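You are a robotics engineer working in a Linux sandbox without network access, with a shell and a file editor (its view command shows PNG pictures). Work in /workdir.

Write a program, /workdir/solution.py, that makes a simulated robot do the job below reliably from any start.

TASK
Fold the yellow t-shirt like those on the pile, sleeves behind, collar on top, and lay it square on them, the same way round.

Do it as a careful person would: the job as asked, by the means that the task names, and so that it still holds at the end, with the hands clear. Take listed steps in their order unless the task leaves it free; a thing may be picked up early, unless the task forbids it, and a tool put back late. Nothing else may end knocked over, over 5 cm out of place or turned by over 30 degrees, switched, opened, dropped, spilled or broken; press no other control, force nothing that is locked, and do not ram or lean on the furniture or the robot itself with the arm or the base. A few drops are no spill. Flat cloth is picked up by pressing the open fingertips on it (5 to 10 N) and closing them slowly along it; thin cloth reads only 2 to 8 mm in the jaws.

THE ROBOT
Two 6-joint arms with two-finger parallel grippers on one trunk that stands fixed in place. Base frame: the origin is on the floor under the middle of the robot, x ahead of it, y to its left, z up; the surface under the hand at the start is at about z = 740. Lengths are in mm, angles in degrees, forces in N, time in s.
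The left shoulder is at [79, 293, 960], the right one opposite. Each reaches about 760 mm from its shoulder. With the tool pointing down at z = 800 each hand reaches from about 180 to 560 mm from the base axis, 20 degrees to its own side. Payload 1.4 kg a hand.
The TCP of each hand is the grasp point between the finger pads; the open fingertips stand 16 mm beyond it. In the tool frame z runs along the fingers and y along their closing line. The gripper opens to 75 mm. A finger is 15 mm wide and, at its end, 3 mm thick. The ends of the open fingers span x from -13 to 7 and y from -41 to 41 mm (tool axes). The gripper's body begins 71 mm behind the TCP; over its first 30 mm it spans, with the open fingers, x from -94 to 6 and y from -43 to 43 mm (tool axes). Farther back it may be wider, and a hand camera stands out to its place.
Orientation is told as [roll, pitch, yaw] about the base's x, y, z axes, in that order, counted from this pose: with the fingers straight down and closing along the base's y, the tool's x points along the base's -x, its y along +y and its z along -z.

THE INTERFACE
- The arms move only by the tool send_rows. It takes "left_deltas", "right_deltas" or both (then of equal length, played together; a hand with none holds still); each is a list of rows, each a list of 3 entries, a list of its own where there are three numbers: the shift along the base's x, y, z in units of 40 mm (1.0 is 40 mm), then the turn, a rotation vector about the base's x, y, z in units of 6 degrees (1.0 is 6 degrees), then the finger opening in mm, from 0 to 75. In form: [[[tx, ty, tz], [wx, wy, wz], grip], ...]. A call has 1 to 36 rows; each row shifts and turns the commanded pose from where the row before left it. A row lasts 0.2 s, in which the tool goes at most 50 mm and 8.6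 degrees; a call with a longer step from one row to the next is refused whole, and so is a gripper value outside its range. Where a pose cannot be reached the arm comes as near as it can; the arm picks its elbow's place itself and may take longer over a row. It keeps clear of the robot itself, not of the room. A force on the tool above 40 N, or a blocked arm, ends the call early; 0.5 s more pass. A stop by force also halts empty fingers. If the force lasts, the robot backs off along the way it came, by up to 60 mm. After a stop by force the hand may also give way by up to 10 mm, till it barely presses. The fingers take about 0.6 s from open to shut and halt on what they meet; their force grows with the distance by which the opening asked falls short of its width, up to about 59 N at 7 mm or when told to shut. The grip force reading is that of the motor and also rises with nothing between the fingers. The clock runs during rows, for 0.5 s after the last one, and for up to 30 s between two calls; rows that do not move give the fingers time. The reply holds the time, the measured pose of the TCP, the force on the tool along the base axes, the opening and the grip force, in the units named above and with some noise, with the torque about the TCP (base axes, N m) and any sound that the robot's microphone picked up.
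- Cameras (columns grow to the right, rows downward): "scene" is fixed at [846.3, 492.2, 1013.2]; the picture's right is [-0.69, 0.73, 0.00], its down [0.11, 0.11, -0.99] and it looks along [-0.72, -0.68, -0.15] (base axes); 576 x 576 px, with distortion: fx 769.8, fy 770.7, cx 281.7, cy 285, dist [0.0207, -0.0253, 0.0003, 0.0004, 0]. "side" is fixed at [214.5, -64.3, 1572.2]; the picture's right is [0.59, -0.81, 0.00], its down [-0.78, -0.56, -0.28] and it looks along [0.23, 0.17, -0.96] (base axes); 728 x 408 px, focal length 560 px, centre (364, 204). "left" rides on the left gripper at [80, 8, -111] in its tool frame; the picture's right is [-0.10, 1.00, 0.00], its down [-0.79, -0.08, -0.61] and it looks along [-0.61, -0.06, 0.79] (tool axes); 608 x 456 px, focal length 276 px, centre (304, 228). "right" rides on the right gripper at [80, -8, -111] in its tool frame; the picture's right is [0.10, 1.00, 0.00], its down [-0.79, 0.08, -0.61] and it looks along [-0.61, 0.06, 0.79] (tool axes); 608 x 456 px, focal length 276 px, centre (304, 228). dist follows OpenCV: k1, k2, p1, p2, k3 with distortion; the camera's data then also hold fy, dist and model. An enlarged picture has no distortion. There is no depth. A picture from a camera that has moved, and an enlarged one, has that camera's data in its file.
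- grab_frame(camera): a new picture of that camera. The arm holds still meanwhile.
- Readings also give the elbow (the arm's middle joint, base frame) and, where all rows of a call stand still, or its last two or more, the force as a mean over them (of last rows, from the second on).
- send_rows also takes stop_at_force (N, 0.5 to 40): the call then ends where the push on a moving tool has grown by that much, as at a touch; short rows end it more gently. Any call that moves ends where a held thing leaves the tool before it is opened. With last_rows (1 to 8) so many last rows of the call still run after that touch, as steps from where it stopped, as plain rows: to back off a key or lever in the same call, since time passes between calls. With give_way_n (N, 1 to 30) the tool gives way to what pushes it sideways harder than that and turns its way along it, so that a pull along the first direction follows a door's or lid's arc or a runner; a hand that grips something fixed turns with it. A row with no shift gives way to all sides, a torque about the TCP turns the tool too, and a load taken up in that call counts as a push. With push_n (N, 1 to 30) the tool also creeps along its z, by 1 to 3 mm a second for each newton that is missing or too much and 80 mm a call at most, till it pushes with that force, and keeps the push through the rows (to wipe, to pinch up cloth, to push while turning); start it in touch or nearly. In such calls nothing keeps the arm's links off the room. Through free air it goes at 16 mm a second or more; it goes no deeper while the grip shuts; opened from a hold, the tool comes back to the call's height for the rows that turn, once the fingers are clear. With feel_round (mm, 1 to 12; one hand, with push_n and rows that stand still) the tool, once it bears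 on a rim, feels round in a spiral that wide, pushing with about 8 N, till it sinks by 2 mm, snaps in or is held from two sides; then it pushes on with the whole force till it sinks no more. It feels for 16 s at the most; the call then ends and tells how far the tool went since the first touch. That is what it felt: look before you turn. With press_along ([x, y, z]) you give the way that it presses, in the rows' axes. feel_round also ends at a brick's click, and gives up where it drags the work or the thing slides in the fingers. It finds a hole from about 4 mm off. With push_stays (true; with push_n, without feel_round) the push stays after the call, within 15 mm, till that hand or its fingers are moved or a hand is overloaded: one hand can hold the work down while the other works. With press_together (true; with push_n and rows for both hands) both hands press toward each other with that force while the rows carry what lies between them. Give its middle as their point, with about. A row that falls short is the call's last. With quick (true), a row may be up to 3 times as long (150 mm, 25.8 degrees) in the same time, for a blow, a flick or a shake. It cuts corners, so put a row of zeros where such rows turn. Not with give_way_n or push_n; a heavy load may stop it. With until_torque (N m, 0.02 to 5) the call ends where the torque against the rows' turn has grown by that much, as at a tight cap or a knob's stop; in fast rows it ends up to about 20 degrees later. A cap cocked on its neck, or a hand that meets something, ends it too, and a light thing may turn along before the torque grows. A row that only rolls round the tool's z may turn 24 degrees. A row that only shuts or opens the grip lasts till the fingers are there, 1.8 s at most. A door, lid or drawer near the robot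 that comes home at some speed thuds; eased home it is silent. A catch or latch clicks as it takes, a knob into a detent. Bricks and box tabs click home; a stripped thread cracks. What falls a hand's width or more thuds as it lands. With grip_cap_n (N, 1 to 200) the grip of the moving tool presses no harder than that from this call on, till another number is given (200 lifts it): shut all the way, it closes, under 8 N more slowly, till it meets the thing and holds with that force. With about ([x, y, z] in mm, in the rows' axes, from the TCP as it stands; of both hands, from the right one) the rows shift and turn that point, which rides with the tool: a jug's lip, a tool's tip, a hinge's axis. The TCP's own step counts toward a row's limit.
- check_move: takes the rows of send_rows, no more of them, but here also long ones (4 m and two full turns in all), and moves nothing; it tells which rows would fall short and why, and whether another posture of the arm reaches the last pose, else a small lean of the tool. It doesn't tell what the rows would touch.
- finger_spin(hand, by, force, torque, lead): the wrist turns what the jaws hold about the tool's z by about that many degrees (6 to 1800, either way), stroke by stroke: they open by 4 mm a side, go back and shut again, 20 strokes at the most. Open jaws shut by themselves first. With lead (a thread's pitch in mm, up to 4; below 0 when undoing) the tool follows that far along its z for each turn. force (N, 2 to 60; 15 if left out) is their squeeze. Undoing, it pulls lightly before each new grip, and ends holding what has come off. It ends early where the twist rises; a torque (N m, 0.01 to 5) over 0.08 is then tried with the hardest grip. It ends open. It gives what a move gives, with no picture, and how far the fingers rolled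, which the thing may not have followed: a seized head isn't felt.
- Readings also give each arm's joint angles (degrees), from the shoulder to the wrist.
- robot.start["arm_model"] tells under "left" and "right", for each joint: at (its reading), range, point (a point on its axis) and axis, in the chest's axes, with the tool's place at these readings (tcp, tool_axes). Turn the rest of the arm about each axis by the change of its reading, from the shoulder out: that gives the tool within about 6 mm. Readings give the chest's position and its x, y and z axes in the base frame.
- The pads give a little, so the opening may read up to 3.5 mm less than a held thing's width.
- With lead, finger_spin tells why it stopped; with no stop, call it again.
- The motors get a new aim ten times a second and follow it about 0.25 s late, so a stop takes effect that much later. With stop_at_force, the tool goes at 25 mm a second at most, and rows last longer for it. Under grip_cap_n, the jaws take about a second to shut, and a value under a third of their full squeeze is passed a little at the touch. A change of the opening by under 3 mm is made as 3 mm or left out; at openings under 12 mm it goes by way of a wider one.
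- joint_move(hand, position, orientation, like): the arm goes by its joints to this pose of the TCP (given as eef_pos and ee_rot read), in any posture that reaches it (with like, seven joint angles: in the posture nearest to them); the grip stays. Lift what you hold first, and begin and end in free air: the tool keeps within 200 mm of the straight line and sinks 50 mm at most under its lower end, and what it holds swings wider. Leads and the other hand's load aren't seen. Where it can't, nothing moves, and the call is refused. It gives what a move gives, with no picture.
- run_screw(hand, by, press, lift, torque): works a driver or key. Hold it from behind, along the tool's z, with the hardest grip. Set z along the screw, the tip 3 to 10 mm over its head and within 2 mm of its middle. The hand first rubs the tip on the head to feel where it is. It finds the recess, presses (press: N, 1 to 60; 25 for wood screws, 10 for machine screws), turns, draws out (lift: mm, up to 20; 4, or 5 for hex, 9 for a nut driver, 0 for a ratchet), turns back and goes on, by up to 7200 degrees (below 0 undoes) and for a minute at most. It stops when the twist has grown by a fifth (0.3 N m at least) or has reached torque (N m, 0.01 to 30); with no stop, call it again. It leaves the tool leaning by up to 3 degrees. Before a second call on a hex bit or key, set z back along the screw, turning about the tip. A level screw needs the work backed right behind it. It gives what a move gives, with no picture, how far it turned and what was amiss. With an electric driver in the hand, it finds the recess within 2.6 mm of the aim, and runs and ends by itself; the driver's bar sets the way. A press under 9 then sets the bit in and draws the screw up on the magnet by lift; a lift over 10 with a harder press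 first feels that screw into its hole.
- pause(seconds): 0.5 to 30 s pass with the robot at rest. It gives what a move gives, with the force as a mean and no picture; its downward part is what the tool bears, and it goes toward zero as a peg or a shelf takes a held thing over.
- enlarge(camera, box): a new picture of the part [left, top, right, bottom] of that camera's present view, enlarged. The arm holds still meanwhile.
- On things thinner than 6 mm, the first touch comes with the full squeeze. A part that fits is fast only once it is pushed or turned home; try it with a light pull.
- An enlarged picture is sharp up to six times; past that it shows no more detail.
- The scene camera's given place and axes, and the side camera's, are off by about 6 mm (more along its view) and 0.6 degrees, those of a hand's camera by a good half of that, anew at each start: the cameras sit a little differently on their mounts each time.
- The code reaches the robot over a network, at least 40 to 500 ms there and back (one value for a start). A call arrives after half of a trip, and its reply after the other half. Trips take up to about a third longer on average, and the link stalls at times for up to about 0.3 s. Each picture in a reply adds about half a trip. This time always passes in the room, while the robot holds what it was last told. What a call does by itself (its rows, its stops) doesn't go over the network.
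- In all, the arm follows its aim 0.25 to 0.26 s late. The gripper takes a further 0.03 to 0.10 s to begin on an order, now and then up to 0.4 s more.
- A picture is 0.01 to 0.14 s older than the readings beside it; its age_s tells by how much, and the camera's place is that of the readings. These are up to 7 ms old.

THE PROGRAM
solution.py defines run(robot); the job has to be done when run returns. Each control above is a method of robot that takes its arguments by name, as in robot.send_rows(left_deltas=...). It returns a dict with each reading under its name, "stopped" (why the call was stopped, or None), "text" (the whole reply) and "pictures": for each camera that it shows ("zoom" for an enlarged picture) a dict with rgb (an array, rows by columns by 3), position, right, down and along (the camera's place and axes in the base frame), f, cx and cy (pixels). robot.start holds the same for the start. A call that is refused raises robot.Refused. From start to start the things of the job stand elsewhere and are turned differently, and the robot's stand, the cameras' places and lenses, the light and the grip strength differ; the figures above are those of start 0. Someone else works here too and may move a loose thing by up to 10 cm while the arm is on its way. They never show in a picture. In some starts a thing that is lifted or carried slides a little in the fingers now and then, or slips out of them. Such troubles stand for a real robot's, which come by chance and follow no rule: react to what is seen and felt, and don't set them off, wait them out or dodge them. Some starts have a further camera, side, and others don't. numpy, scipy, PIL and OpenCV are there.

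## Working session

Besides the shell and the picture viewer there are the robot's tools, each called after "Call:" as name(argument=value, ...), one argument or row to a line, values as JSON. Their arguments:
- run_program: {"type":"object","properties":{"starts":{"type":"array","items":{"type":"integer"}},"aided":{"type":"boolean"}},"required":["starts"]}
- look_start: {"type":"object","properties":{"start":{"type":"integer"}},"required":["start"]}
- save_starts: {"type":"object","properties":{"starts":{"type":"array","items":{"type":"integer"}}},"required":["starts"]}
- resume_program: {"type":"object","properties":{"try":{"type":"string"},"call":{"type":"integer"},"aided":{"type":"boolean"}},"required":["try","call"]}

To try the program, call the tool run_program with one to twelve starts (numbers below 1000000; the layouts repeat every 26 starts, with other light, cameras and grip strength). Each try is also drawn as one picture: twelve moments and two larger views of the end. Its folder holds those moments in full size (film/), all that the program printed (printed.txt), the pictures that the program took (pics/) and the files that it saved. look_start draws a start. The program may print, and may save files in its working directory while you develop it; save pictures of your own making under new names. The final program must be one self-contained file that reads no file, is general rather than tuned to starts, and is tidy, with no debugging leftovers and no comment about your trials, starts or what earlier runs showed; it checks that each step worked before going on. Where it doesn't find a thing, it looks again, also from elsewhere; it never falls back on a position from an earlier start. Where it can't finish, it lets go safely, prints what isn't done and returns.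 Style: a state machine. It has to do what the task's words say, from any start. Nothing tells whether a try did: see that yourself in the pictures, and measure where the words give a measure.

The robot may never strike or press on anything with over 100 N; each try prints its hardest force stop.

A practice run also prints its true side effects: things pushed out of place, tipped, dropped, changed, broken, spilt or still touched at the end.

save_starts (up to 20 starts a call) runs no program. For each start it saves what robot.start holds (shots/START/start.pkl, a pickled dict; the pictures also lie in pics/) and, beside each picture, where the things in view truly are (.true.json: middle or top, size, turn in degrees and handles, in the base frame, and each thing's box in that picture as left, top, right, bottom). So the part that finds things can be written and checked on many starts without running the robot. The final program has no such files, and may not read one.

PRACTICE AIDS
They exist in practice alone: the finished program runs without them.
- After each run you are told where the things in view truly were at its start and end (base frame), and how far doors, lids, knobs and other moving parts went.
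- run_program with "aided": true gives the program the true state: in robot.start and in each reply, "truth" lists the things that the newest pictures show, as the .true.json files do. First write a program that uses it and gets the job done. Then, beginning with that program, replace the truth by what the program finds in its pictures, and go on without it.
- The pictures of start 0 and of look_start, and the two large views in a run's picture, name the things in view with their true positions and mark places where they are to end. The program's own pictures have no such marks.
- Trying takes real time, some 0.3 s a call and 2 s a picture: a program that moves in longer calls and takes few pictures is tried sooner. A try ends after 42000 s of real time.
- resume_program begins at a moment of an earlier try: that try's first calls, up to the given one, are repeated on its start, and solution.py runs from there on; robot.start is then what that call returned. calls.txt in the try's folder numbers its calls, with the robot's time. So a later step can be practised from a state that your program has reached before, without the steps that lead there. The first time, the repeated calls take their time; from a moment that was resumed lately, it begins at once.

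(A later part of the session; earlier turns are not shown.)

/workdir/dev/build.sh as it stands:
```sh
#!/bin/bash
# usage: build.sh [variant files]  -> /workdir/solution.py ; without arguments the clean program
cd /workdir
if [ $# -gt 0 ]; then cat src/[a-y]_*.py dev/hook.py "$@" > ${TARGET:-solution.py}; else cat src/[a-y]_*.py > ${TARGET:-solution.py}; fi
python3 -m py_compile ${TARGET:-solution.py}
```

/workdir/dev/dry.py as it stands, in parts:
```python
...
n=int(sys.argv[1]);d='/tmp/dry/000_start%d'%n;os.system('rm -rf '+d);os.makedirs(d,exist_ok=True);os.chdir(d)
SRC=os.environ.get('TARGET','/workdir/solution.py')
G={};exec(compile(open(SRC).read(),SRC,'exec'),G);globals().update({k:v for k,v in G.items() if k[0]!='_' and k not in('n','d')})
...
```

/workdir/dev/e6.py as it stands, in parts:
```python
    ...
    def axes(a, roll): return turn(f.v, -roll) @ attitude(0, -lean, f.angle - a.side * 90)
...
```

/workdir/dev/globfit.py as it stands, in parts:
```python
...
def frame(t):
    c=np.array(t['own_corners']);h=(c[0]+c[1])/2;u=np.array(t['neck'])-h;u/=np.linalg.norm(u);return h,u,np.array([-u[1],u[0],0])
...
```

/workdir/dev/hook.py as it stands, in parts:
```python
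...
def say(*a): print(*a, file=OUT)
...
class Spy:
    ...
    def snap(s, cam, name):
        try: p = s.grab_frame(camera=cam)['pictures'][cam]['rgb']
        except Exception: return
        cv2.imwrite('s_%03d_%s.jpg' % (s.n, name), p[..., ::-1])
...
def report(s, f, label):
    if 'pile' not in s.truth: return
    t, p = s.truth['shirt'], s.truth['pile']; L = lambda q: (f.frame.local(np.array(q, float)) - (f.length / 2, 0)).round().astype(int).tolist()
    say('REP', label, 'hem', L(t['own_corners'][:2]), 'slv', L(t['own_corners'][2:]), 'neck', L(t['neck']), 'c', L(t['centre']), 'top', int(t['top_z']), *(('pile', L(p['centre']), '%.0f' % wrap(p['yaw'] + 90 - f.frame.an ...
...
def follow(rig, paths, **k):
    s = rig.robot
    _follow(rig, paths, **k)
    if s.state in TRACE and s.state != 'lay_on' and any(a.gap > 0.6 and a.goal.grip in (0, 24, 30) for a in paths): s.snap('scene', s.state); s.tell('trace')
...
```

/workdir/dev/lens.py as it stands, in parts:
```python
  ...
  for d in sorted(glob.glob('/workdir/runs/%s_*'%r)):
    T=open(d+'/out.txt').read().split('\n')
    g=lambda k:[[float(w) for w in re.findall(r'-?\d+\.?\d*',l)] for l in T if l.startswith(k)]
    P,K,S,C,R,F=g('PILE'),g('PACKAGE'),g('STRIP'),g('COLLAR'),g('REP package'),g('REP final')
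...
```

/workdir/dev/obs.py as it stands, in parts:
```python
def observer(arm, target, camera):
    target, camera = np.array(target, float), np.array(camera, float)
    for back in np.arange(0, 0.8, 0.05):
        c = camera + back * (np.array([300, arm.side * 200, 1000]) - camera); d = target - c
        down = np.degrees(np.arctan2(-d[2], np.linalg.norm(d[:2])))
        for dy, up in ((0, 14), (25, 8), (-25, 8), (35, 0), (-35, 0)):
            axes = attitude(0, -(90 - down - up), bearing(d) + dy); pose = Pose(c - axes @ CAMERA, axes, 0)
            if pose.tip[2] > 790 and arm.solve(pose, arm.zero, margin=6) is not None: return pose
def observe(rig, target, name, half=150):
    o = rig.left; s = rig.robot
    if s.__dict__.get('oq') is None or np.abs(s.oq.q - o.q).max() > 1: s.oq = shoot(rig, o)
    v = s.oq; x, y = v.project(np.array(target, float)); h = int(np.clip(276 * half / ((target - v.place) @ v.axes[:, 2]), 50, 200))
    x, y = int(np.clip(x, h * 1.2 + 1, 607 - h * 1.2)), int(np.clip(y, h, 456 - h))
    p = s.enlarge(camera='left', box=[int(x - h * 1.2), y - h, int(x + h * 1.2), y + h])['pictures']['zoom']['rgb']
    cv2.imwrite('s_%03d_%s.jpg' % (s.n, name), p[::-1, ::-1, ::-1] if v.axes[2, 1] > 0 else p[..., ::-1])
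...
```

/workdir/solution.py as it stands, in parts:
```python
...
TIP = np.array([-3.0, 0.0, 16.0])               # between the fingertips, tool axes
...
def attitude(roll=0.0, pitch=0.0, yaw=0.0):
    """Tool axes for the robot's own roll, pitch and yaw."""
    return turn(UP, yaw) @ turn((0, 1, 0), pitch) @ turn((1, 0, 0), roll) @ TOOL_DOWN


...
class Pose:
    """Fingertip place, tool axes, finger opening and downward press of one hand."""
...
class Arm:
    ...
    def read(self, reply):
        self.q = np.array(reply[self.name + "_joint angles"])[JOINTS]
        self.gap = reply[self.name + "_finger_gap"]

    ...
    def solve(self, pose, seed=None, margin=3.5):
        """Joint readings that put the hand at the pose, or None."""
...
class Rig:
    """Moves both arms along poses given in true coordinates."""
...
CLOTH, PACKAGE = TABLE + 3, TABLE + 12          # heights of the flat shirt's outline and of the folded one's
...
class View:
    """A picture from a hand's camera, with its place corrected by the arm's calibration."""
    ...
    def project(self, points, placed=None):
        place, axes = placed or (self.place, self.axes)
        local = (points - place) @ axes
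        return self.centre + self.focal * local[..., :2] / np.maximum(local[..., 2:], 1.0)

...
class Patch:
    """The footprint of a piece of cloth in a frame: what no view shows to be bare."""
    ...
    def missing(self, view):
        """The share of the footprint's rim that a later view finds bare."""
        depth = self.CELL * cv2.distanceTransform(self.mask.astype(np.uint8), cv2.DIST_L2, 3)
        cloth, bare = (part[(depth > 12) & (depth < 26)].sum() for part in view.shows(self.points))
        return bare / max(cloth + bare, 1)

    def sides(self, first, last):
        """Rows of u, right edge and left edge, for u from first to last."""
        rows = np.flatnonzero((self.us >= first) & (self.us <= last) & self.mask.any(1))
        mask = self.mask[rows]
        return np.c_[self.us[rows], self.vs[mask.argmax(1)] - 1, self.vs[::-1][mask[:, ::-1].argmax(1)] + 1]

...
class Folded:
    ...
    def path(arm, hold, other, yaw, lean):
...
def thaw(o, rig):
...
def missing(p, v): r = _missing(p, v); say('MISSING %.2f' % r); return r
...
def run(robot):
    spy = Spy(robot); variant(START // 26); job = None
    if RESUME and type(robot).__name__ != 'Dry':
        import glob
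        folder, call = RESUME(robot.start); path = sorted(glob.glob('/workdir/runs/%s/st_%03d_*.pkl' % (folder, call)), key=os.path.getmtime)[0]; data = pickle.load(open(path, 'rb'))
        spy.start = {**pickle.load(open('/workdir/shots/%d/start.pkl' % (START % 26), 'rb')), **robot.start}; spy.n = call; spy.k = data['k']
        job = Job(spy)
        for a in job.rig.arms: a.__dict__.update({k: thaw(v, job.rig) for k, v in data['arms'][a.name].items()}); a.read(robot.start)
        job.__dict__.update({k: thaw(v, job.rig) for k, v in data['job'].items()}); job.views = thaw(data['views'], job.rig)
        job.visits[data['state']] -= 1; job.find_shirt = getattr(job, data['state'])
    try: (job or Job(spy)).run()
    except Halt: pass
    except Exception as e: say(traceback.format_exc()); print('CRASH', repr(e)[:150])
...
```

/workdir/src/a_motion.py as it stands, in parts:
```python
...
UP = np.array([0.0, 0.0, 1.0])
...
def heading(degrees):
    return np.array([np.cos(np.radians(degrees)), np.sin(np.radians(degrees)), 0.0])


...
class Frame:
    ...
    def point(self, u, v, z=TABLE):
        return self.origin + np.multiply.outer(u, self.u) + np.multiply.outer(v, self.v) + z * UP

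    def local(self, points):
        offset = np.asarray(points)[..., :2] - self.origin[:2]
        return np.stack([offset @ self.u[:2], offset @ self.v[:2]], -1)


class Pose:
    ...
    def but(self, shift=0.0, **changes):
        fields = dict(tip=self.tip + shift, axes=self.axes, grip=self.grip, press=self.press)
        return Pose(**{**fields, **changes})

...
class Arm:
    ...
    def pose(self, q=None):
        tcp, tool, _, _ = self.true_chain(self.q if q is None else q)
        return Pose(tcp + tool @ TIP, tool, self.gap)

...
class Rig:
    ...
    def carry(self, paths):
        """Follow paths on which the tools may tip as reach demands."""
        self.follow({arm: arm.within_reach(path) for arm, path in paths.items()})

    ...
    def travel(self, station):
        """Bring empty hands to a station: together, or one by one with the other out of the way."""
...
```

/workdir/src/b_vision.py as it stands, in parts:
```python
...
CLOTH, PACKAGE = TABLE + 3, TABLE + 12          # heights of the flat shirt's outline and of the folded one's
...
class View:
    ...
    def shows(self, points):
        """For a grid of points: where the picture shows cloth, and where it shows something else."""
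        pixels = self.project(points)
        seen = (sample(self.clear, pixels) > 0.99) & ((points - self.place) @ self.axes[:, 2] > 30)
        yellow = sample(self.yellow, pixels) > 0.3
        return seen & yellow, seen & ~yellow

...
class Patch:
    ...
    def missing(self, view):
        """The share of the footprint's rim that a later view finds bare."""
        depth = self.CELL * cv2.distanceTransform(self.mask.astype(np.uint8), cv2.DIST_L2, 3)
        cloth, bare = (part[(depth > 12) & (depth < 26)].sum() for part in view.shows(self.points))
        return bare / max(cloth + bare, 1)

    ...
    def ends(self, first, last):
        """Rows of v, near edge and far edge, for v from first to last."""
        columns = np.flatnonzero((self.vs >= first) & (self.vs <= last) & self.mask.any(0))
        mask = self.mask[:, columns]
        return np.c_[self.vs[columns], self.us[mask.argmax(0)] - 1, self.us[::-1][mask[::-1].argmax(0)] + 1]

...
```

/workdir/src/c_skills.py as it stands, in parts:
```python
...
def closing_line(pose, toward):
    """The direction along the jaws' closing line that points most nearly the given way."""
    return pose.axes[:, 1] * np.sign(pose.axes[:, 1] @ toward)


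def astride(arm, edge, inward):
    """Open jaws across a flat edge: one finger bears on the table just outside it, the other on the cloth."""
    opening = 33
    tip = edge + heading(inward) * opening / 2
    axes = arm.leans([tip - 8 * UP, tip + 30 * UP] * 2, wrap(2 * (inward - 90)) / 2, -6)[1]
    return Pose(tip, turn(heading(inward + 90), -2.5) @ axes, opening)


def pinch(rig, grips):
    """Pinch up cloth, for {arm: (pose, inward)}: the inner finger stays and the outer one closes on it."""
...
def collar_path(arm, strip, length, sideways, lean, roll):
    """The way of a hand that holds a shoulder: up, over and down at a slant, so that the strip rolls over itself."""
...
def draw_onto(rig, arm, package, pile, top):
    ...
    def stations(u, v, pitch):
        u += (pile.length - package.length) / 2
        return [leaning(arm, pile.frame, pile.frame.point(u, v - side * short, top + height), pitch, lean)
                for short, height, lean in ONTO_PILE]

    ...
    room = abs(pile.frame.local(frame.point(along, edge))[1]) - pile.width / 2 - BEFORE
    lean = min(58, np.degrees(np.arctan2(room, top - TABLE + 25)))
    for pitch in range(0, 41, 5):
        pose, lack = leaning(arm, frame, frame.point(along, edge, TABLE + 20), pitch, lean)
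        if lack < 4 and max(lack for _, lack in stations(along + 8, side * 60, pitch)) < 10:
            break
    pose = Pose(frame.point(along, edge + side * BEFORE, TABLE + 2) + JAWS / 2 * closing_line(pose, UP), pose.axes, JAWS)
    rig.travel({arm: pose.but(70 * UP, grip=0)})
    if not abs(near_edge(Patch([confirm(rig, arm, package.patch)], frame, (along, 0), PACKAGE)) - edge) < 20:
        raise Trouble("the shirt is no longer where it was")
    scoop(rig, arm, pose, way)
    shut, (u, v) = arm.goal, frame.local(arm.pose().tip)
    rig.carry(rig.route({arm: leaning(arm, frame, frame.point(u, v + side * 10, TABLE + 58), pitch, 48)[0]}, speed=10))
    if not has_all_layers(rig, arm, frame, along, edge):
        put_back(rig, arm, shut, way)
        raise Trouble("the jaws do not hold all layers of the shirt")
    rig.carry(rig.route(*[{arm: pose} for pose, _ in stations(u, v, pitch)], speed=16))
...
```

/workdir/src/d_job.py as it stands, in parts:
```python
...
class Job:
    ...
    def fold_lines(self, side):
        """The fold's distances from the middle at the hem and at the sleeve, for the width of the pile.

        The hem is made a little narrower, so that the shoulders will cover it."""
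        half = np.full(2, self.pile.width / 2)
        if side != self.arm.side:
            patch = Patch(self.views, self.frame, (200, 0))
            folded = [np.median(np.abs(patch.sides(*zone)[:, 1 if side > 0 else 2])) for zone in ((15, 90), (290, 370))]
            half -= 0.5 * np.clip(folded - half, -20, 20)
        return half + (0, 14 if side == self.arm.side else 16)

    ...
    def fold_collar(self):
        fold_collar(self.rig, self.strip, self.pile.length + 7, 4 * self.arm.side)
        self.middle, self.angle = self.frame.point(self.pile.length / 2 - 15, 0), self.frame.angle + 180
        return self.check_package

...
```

View /workdir/dev/v.jpg

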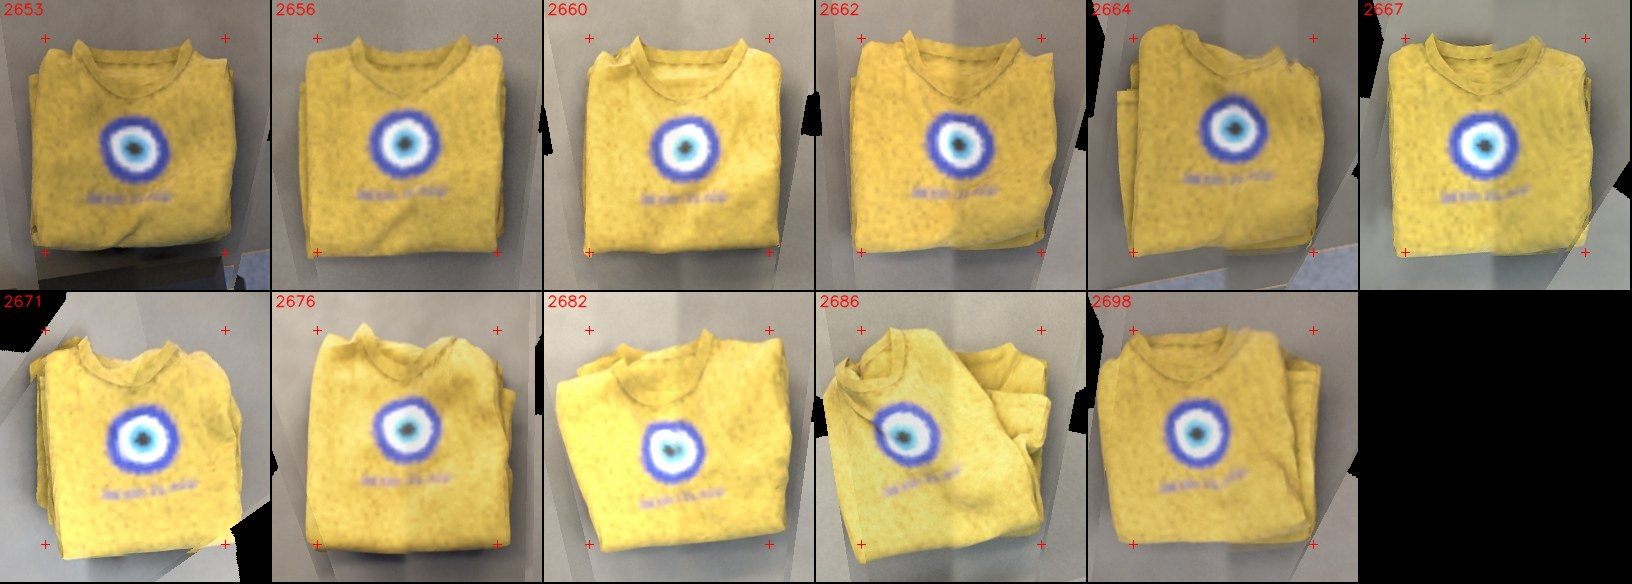

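```bash
cd /workdir && cat > dev/pic.py <<'EOF'
import json,glob,cv2,numpy as np,re
def pic(d,call):
    calls=[int(l.split()[0]) for l in open(d+'/calls.txt') if 'grab_frame' in l or 'enlarge' in l]
    fs=[f for f in sorted(glob.glob(d+'/pics/*.png')) if not f.split('/')[-1].startswith('000')]
    return fs[calls.index(call)]
EOF
python3 - <<'EOF'
import sys; sys.path.insert(0,'/workdir/dev')
from pic import *
import os,pickle
os.makedirs('/tmp/w/000_start1',exist_ok=True); os.chdir('/tmp/w/000_start1')
exec(open('/workdir/solution.py').read())
ims=[]
for n,c in ((2660,220),(2671,198)):
    d='/workdir/runs/036_start%d'%n; f=pic(d,c+3); j=json.load(open(f.replace('.png','.json'))); print(f,j)
    data=pickle.load(open(d+'/st_%03d_lay_on.pkl'%c,'rb'))
    class R: start=pickle.load(open('/workdir/shots/%d/start.pkl'%(n%26),'rb'))
    rig=Rig(R)
    for a in rig.arms: a.__dict__.update({k: thaw(v, rig) for k, v in data['arms'][a.name].items()})
    K=thaw(data['job']['package'],rig); a=rig.right
    l=[l for l in open(d+'/out.txt') if l.startswith('  #%d '%(c+2))][0]; x=[float(w) for w in re.findall(r'-?\d+\.?\d*',l)][2:8]
    e=a.errors; a.errors=np.zeros(15); T=attitude(*x[3:]); a.q=a.solve(Pose(np.array(x[:3])+T@TIP,T,0),a.zero,0); a.errors=e; print(a.q,e)
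    im=cv2.imread(f); v=View(rig,a,dict(rgb=im[...,::-1].copy(),**{k:j.get(k,j.get('camera',{}) ) for k in j}))
    print(K.patch.missing(v))
    cs=cv2.findContours(K.patch.mask.astype(np.uint8),0,1)[0][0][:,0]
    for p in v.project(K.patch.points[cs[:,1],cs[:,0]]): cv2.circle(im,tuple(int(t) for t in p),1,(0,0,255))
    im[v.clear<.5]//=2
    print(Patch([v],K.frame,(100,0),PACKAGE).sides(84,116).tolist(),K.patch.sides(98,102))
    ims.append(im)
cv2.imwrite('/workdir/dev/v.jpg',np.hstack(ims))
EOF
```

```text
/workdir/runs/036_start2660/pics/254_right.png {'position': [308.2, -243.4, 890.9], 'right': [0.0365, 0.5701, 0.8207], 'down': [0.6234, -0.6549, 0.4271], 'along': [0.781, 0.4961, -0.3793], 'f': 275.5, 'cx': 304.0, 'cy': 228.0, 'age_s': 0.1}
[-2.7 31.5 118.7 10.3 36.7 22.4] [-0.3 1.3 0.7 0.1 -1.6 -0.2 0.0 -0.2 0.0 -5.4 0.7 -3.1 1.3 -0.9 5.1]
0.0
[[84.0, -115.0, 121.0], [86.0, -115.0, 121.0], [88.0, -115.0, 121.0], [90.0, -115.0, 119.0], [92.0, -115.0, 119.0], [94.0, -115.0, 119.0], [96.0, -115.0, 119.0], [98.0, -115.0, 119.0], [100.0, -115.0, 119.0], [102.0, -115.0, 119.0], [104.0, -115.0, 117.0], [106.0, -115.0, 117.0], [108.0, -115.0, 117.0], [110.0, -115.0, 117.0], [112.0, -115.0, 115.0], [114.0, -115.0, 115.0], [116.0, -115.0, 113.0]] [[98.0 -93.0 93.0]
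 [100.0 -93.0 93.0]
 [102.0 -93.0 93.0]]
/workdir/runs/036_start2671/pics/233_right.png {'position': [293.6, -416.2, 847.3], 'right': [-0.2566, 0.5281, 0.8095], 'down': [0.4547, -0.6732, 0.5832], 'along': [0.8529, 0.5177, -0.0674], 'f': 275.5, 'cx': 304.0, 'cy': 228.0, 'age_s': 0.121}
[-31.0 42.0 102.2 47.4 25.3 -33.4] [1.8 1.4 -1.4 -1.9 0.5 1.7 -0.4 -0.4 0.1 6.1 -0.3 -8.6 -4.6 -5.8 4.0]
0.3643533123028391
[[84.0, -103.0, -5.0], [86.0, -103.0, -3.0], [88.0, -103.0, -1.0], [90.0, -103.0, -1.0], [92.0, -103.0, -1.0], [94.0, -103.0, -3.0], [96.0, -103.0, -5.0], [98.0, -103.0, -5.0], [100.0, -103.0, -7.0], [102.0, -103.0, -7.0], [104.0, -103.0, -7.0], [106.0, -103.0, -7.0], [108.0, -103.0, -9.0], [110.0, -105.0, -9.0], [112.0, -105.0, -9.0], [114.0, -105.0, -9.0], [116.0, -105.0, -9.0]] [[98.0 -97.0 97.0]
 [100.0 -97.0 97.0]
 [102.0 -97.0 97.0]]
```

View /workdir/dev/v.jpg

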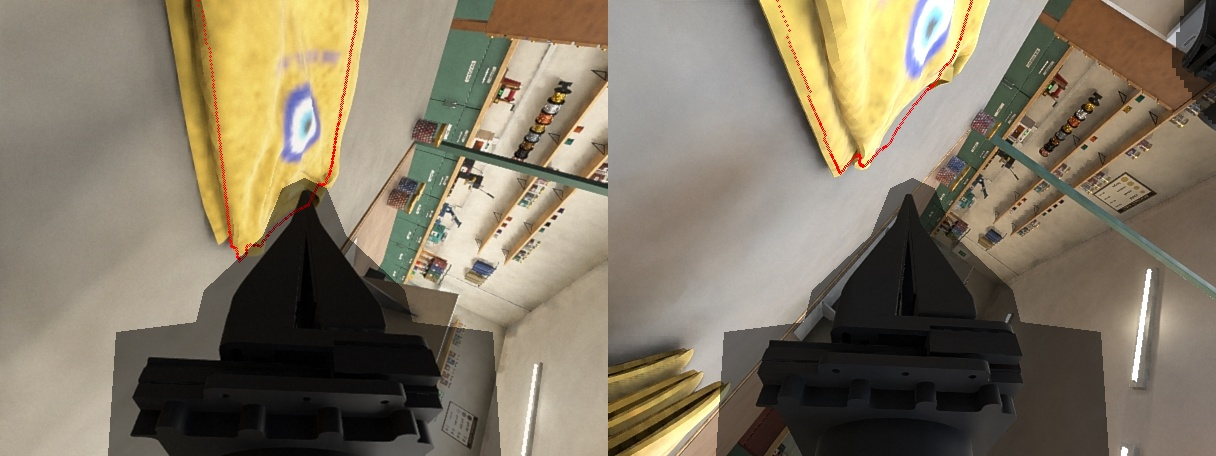

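```bash
cd /workdir && cat > dev/ed.py <<'EOF'
def sub(path, old, new):
    s = open(path).read()
    assert s.count(old) == 1, (path, old, s.count(old))
    open(path, 'w').write(s.replace(old, new))
A, B, C, D, H = ('/workdir/' + p for p in ('src/a_motion.py', 'src/b_vision.py', 'src/c_skills.py', 'src/d_job.py', 'dev/hook.py'))
EOF
python3 - <<'EOF'
exec(open('/workdir/dev/ed.py').read())
sub(B, '''        cloth, bare = (part[(depth > 12) & (depth < 26)].sum() for part in view.shows(self.points))
''', '''        ground = self.points * (1, 1, 0) + CLOTH * UP
        cloth, bare = (part[(depth > 12) & (depth < 26)].sum() for part in view.shows(ground))
''')
sub(C, 'frame, (along, 0), PACKAGE)) - edge) < 20', 'frame, (along, 0), CLOTH)) - edge) < 20')
sub(D, 'self.pile.length + 7', 'self.pile.length + 2')
sub(D, 'return half + (0, 14 if side == self.arm.side else 16)', 'return half + (-1, 12 if side == self.arm.side else 14)')
EOF
cat > dev/x3.py <<'EOF'
RESUME = lambda st: ('036_start2664', 202)
STOP = lambda job, name: name not in ('lay_on', 'inspect')
_carry = Rig.carry
def draw_onto(rig, arm, package, pile, top, real=draw_onto):
    s = rig.robot; target = pile.frame.point(150, 40, top + 30)
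    rig.travel({rig.left: observer(rig.left, target, (620, -40, 900))})
    def route(*stations, **k):
        if len(stations) < 5: return Rig.route(rig, *stations, **k)
        for i, st in enumerate(stations):
            rig.carry(Rig.route(rig, st, **k))
            if i >= 1: observe(rig, target, 'st%d' % i, 140); report(s, pile, 'st%d' % i)
        return Rig.route(rig, stations[-1], **k)
    rig.route = route
    real(rig, arm, package, pile, top)
EOF
dev/build.sh dev/obs.py dev/x3.py && python3 dev/dry.py 2664 | tail -3
```

```text
dry 2664 sim 0 s, real 0 s
```

Call:
resume_program(
  try="036_start2664",
  call=202,
  aided=true,
)

```text
start 2664: the program ran to its end; ended at 348 s after 46 calls; force stops 0; side effects: none; picture: runs/037_start2664/film.png
truly, at the start (base frame, mm): yellow t-shirt middle [498.0, -28.0, 742.0], its own corners (two of the hem, then the upper outer ends) [[225.0, -112.0, 742.0], [331.0, 203.0, 742.0], [687.0, 175.0, 743.0], [527.0, -304.0, 743.0]], the middle of its top edge [690.0, -92.0, 742.0], 100% lying open; folded yellow t-shirt middle [357.0, -497.0, 792.0], turned -101.0 degrees; folded yellow t-shirt middle [358.0, -511.0, 771.0], turned -100.0 degrees; folded yellow t-shirt middle [365.0, -505.0, 750.0], turned -102.0 degrees
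truly, at the end (base frame, mm): yellow t-shirt middle [348.0, -498.0, 816.0], its own corners (two of the hem, then the upper outer ends) [[412.0, -458.0, 811.0], [391.0, -542.0, 817.0], [386.0, -461.0, 810.0], [382.0, -558.0, 826.0]], the middle of its top edge [431.0, -511.0, 805.0], 27% lying open; folded yellow t-shirt middle [355.0, -500.0, 792.0], turned -99.0 degrees; folded yellow t-shirt middle [365.0, -505.0, 750.0], turned -102.0 degrees
```

```bash
cd /workdir; cat > dev/snaps.py <<'EOF'
import sys,glob,cv2,numpy as np
d=sorted(glob.glob('/workdir/runs/%s_*'%sys.argv[1]))[0]
ims=[cv2.resize(cv2.imread(f),(420,350)) for f in sorted(glob.glob(d+'/s_*.jpg'))]
ims+= [ims[0]*0]*(-len(ims)%3)
cv2.imwrite('/workdir/dev/v.jpg',np.vstack([np.hstack(ims[k:k+3]) for k in range(0,len(ims),3)]))
EOF
python3 dev/snaps.py 037; grep -E 'REP|OVERH|MARK|MISS' runs/037*/out.txt
```

```text
MISSING 0.03
REP st1 hem [[43, 145], [33, 113]] slv [[17, 143], [29, 107]] neck [61, 120] c [-10, 134] top 883 pile [1, 15] 1
REP st2 hem [[42, 124], [38, 70]] slv [[18, 116], [32, 66]] neck [59, 96] c [-12, 89] top 917 pile [1, 15] 1
REP st3 hem [[43, 85], [39, 27]] slv [[18, 78], [33, 26]] neck [72, 29] c [-11, 52] top 950 pile [-1, 13] 3
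REP st4 hem [[44, 70], [41, 2]] slv [[19, 64], [36, -2]] neck [78, 23] c [-9, 32] top 918 pile [-1, 13] 3
REP st5 hem [[44, 69], [42, -13]] slv [[19, 62], [36, -24]] neck [76, 23] c [-9, 22] top 883 pile [-1, 13] 3
REP st6 hem [[45, 65], [40, -19]] slv [[20, 58], [35, -38]] neck [75, 19] c [-10, 16] top 856 pile [-1, 12] 3
OVERHANG [-1.0 5.1 6.0 10.0]
MARK [123.3 -12.1 29.7]
REP final hem [[46, 65], [43, -22]] slv [[22, 56], [38, -39]] neck [76, 17] c [-8, 12] top 846 pile [-1, 12] 3
```

View /workdir/dev/v.jpg

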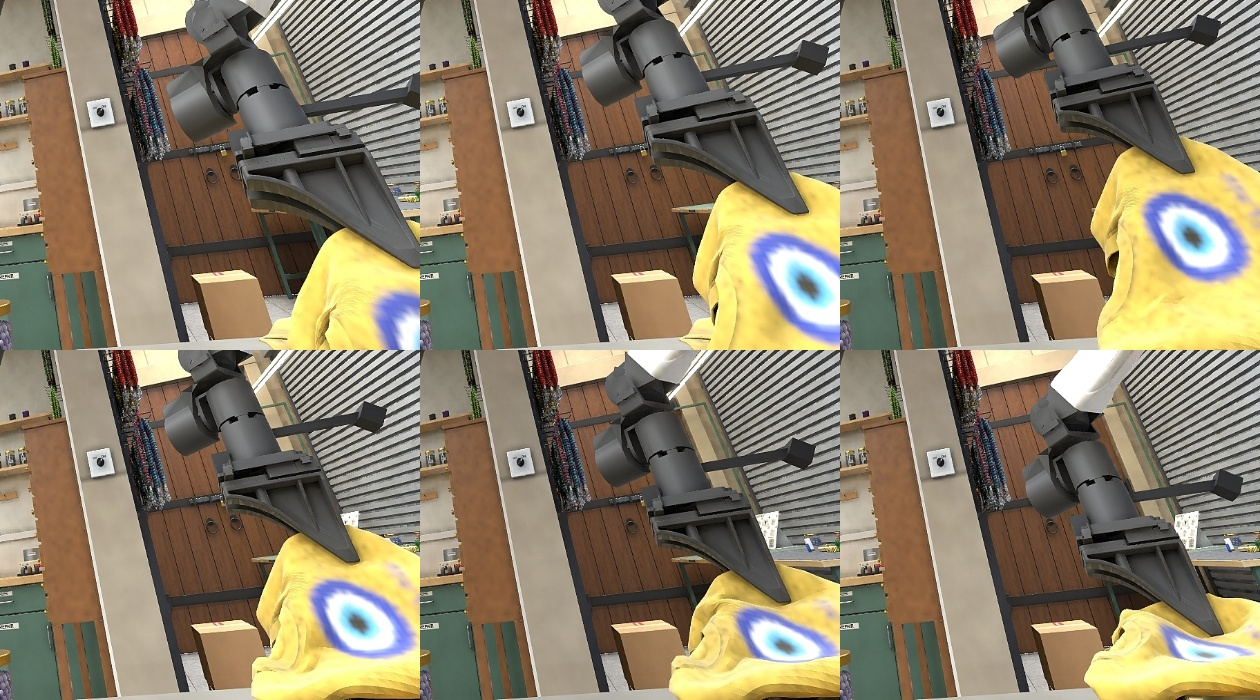

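```bash
cd /workdir && cat > dev/ends.py <<'EOF'
import sys,glob,re,numpy as np
rows=[]
for r,add in (x.split(':') for x in sys.argv[1:]):
  for d in sorted(glob.glob('/workdir/runs/%s_*'%r)):
    T=open(d+'/out.txt').read().split('\n')
    nums=lambda l:[float(w) for w in re.findall(r'-?\d+\.?\d*',l)]
    g=lambda k:[nums(l) for l in T if l.startswith(k)]
    P,K,S,C=g('PILE'),g('PACKAGE'),g('STRIP'),g('COLLAR')
    if not K: continue
    s,k=S[-1],K[0]; u=np.array([np.cos(np.radians(s[2])),np.sin(np.radians(s[2]))]); o=np.array(s[:2])-u*s[3]/2
    m=(np.array(k[:2])-o)@u; want=P[0][3]+float(add)
    i=max(i for i,l in enumerate(T) if l.startswith('COLLAR')); j=max(j for j,l in enumerate(T[:i]) if l.startswith('PINCH'))
    calls=[nums(l) for l in T[i:i+8] if ' send_' in l and ' l [' in l and ' r [' in l]
    pin=nums(T[j-1])
    print(d.split('start')[1],'roll',int(C[-1][1]),'want %d L %d d %3d'%(want,k[3],k[3]-want),'collar %3d fold %3d'%(m-k[3]/2-(s[3]-2*want),m+k[3]/2-(s[3]-want)),'x %d'%(k[0]-k[3]/2),'gaps',nums(T[j]),'dz',[int(calls[0][4]-pin[4]),int(calls[0][14]-pin[14])] if len(pin)>15 else '', 'F',calls[0][9:12],calls[0][19:22])
EOF
python3 dev/ends.py 034:3 035:3 036:7
```

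```text
2526 roll 8 want 217 L 235 d  18 collar -64 fold -46 x 191 gaps [2.9, 3.8] dz [199, 211] F [-3.6, -0.2, -1.4] [-3.6, -2.3, -1.6]
2530 roll 8 want 215 L 225 d  10 collar -48 fold -38 x 218 gaps [2.3, 2.3] dz [204, 202] F [-2.7, -0.3, -0.9] [-3.5, -3.7, -2.0]
2545 roll 8 want 217 L 221 d   4 collar -30 fold -26 x 224 gaps [2.5, 2.0] dz [212, 201] F [-2.8, 0.1, -2.5] [-2.4, -2.3, -1.3]
2561 roll 8 want 217 L 226 d   9 collar -54 fold -45 x 202 gaps [3.2, 3.0] dz [192, 206] F [-3.3, 1.0, -2.2] [-2.5, -3.1, -0.9]
2563 roll 8 want 218 L 231 d  13 collar -56 fold -43 x 195 gaps [3.0, 3.0] dz [200, 202] F [-3.9, 0.9, -1.7] [-2.3, -2.1, -1.1]
2566 roll 8 want 215 L 214 d  -1 collar -41 fold -42 x 228 gaps [2.7, 3.0] dz [204, 202] F [-3.1, -0.1, -1.2] [-4.0, -3.7, -1.0]
2573 roll 8 want 216 L 222 d   6 collar -39 fold -33 x 222 gaps [2.8, 3.4] dz [199, 196] F [-3.0, 0.5, -2.1] [-2.8, -3.3, -1.0]
2576 roll 8 want 217 L 227 d  10 collar -45 fold -35 x 220 gaps [2.1, 2.8] dz [196, 203] F [-3.9, 0.3, -1.4] [-3.8, -3.6, -1.3]
2580 roll 8 want 217 L 218 d   1 collar -28 fold -27 x 227 gaps [3.7, 3.3] dz [214, 198] F [-3.4, -0.9, -0.9] [-3.7, -2.3, -2.0]
2585 roll 8 want 218 L 215 d  -3 collar -27 fold -30 x 227 gaps [3.1, 3.1] dz [202, 209] F [-2.4, 0.5, -1.7] [-4.0, -2.7, -0.7]
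2595 roll 8 want 219 L 205 d -14 collar -30 fold -44 x 225 gaps [2.6, 3.2] dz [217, 213] F [-3.1, -0.4, -2.9] [-2.8, -3.1, -2.0]
2600 roll 8 want 219 L 222 d   3 collar -39 fold -36 x 214 gaps [2.5, 2.7] dz [25, 16] F [-0.1, -0.1, 2.5] [0.4, -0.1, 1.4]
2603 roll 8 want 213 L 213 d   0 collar -25 fold -25 x 230 gaps [3.1, 3.1] dz [18, 14] F [0.0, 0.0, 2.9] [-0.2, -0.2, 2.4]
2607 roll 4 want 221 L 210 d -11 collar  -8 fold -19 x 237 gaps [3.1, 2.0] dz [18, 16] F [1.4, 0.2, 1.8] [1.4, 0.2, 3.0]
2614 roll 8 want 215 L 214 d  -1 collar -22 fold -23 x 240 gaps [3.4, 2.1] dz [21, 15] F [1.0, -0.1, 1.6] [0.3, -0.1, 1.9]
2617 roll 8 want 219 L 212 d  -7 collar -43 fold -50 x 213 gaps [2.2, 2.5] dz [22, 26] F [0.9, -0.2, 1.6] [1.1, 0.3, 2.5]
2620 roll 4 want 221 L 219 d  -2 collar -25 fold -27 x 219 gaps [2.6, 3.4] dz [17, 24] F [1.9, -0.3, 1.5] [1.9, 0.5, 2.9]
2627 roll 8 want 219 L 220 d   1 collar -31 fold -30 x 220 gaps [2.7, 3.1] dz [24, 19] F [0.7, 0.6, 2.4] [0.4, 0.4, 3.1]
2631 roll 8 want 217 L 225 d   8 collar -46 fold -38 x 211 gaps [3.1, 2.9] dz [21, 26] F [0.6, 1.6, 3.1] [-0.1, -0.1, 2.2]
2635 roll 4 want 215 L 214 d  -1 collar -18 fold -19 x 233 gaps [3.2, 2.0] dz [15, 21] F [0.9, -0.3, 2.6] [0.8, -0.3, 1.9]
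2638 roll 8 want 217 L 221 d   4 collar -39 fold -35 x 223 gaps [3.3, 3.3] dz [28, 23] F [0.6, -0.4, 1.9] [1.1, 0.2, 1.7]
2645 roll 8 want 220 L 216 d  -4 collar -27 fold -31 x 225 gaps [2.4, 2.4] dz [17, 25] F [0.3, -0.5, 2.4] [1.3, 0.8, 2.0]
2650 roll 8 want 220 L 228 d   8 collar -42 fold -34 x 214 gaps [2.8, 2.8] dz [25, 28] F [0.2, -0.6, 2.0] [1.1, 1.6, 1.9]
2653 roll 8 want 223 L 224 d   1 collar -27 fold -26 x 222 gaps [2.3, 2.7] dz [22, 22] F [1.1, 0.5, 3.1] [1.5, 0.5, 1.2]
2656 roll 4 want 224 L 229 d   5 collar -33 fold -28 x 209 gaps [2.3, 2.6] dz [17, 22] F [0.4, 0.3, 2.8] [0.1, 0.1, 2.1]
2660 roll 4 want 223 L 229 d   6 collar -32 fold -26 x 210 gaps [2.6, 2.6] dz [20, 19] F [1.1, -0.3, 1.9] [0.2, 0.5, 2.9]
2662 roll 4 want 223 L 232 d   9 collar -37 fold -28 x 211 gaps [2.9, 3.2] dz [24, 27] F [1.0, 0.3, 1.8] [0.7, 0.6, 2.1]
2664 roll 4 want 223 L 247 d  24 collar -71 fold -47 x 177 gaps [3.4, 2.9] dz [33, 25] F [0.6, -0.7, 2.4] [0.7, 2.4, 1.5]
2667 roll 4 want 222 L 230 d   8 collar -49 fold -41 x 198 gaps [2.0, 3.1] dz [19, 22] F [0.8, -1.0, 1.6] [0.8, 0.9, 1.8]
2671 roll 4 want 225 L 224 d  -1 collar -31 fold -32 x 211 gaps [2.5, 3.1] dz [17, 24] F [0.0, -1.1, 2.0] [1.6, 1.6, 0.9]
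2676 roll 4 want 225 L 243 d  18 collar -56 fold -38 x 191 gaps [2.4, 3.0] dz [24, 32] F [1.5, -0.9, 2.0] [0.9, 0.5, 0.8]
2682 roll 4 want 219 L 208 d -11 collar  -9 fold -20 x 230 gaps [3.6, 2.1] dz [13, 12] F [-0.2, 0.4, 2.3] [1.4, 0.1, 1.9]
2686 roll 8 want 222 L 245 d  23 collar -68 fold -45 x 180 gaps [2.5, 2.8] dz [22, 25] F [0.9, -0.1, 1.7] [0.8, 0.3, 2.0]
2690 roll 4 want 221 L 224 d   3 collar -44 fold -41 x 206 gaps [2.6, 2.2] dz [29, 24] F [0.8, -0.1, 1.4] [0.9, 0.3, 1.0]
2698 roll 4 want 223 L 232 d   9 collar -41 fold -32 x 206 gaps [2.6, 2.9] dz [20, 26] F [0.4, -0.2, 2.5] [1.1, 1.3, 1.1]
```

```bash
cd /workdir && cat > dev/v8.py <<'EOF'
STOP = lambda job, name: name == 'line_up'
V8 = dict(wipe=0, rise=8, less=12)
def variant(k):
    if k % 2: V8.update(wipe=20)
def release(pose, toward):
    line = closing_line(pose, toward)
    path = [pose.but(k / 2 * line * (1, 1, 0) + (abs(k / 2 * line[2]) + V8['rise'] * min(k / 18, 1)) * UP, grip=k, press=0) for k in (12, 18, 24)]
    level = line * (1, 1, 0) / np.linalg.norm(line[:2])
    path += [path[-1].but(t * V8['wipe'] * level) for t in (0.25, 0.5, 0.75, 1.0)]
    return path + [path[-1].but(k * (0.6 * UP - 0.5 * pose.axes[:, 2])) for k in (10, 28, 50)]
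def fold_collar(rig, strip, length, offset):
    frame, grips, s = strip.frame, {}, rig.robot
    _, right, left = np.median(strip.patch.sides(strip.length - 65, strip.length - 35), 0)
    for arm, v in ((rig.left, left - 12), (rig.right, right + 12)):
        edge = frame.point(np.median(strip.patch.ends(v - 7, v + 7)[:, 2]), v, CLOTH)
        inward = frame.angle - arm.side * 135
        grips[arm] = astride(arm, edge - 5 * heading(inward), inward), inward
    rig.travel({arm: pose.but(45 * UP, grip=0) for arm, (pose, _) in grips.items()})
    rig.follow({arm: [arm.goal.but(grip=pose.grip)] for arm, (pose, _) in grips.items()})
    pinch(rig, grips)
    lean, roll = 27, 8
    for _ in range(6):
        paths = {arm: collar_path(arm, strip, length + V8['less'] / 2, offset - (left + right) / 2, lean, roll) for arm in rig.arms}
        wholes = {arm: path + release(path[-1], -frame.u) for arm, path in paths.items()}
        hindrance = rig.hindrance({arm: [pose.but(-3 * arm.side * frame.v) for pose in path] for arm, path in wholes.items()})
        if not hindrance:
            break
        lean, roll = (lean + 4, roll) if "other arm" in hindrance else (lean, roll - 4)
    def note(name):
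        s.snap('scene', name); t = s.truth['shirt']; o = (strip.length - 2 * length, 0)
        say('DRAG', name, 'neck', frame.local(np.array(t['neck'])) - o, t['neck'][2], 'c', frame.local(np.array(t['centre'])) - o, 'tips', *[np.r_[frame.local(a.pose().tip) - o, a.pose().tip[2]] for a in rig.arms])
    rig.follow(paths); note('held')
    rig.carry({arm: release(arm.goal, -frame.u) for arm in rig.arms}); note('free')
EOF
dev/build.sh dev/v8.py; python3 -c "
for n in (2704,2708,2712,2716,2719,2728,2734,2738,2742,2743,2751,2754): print(n, n//26%2, n%26, end='; ')"
```

```text
2704 0 0; 2708 0 4; 2712 0 8; 2716 0 12; 2719 0 15; 2728 0 24; 2734 1 4; 2738 1 8; 2742 1 12; 2743 1 13; 2751 1 21; 2754 1 24; 
```

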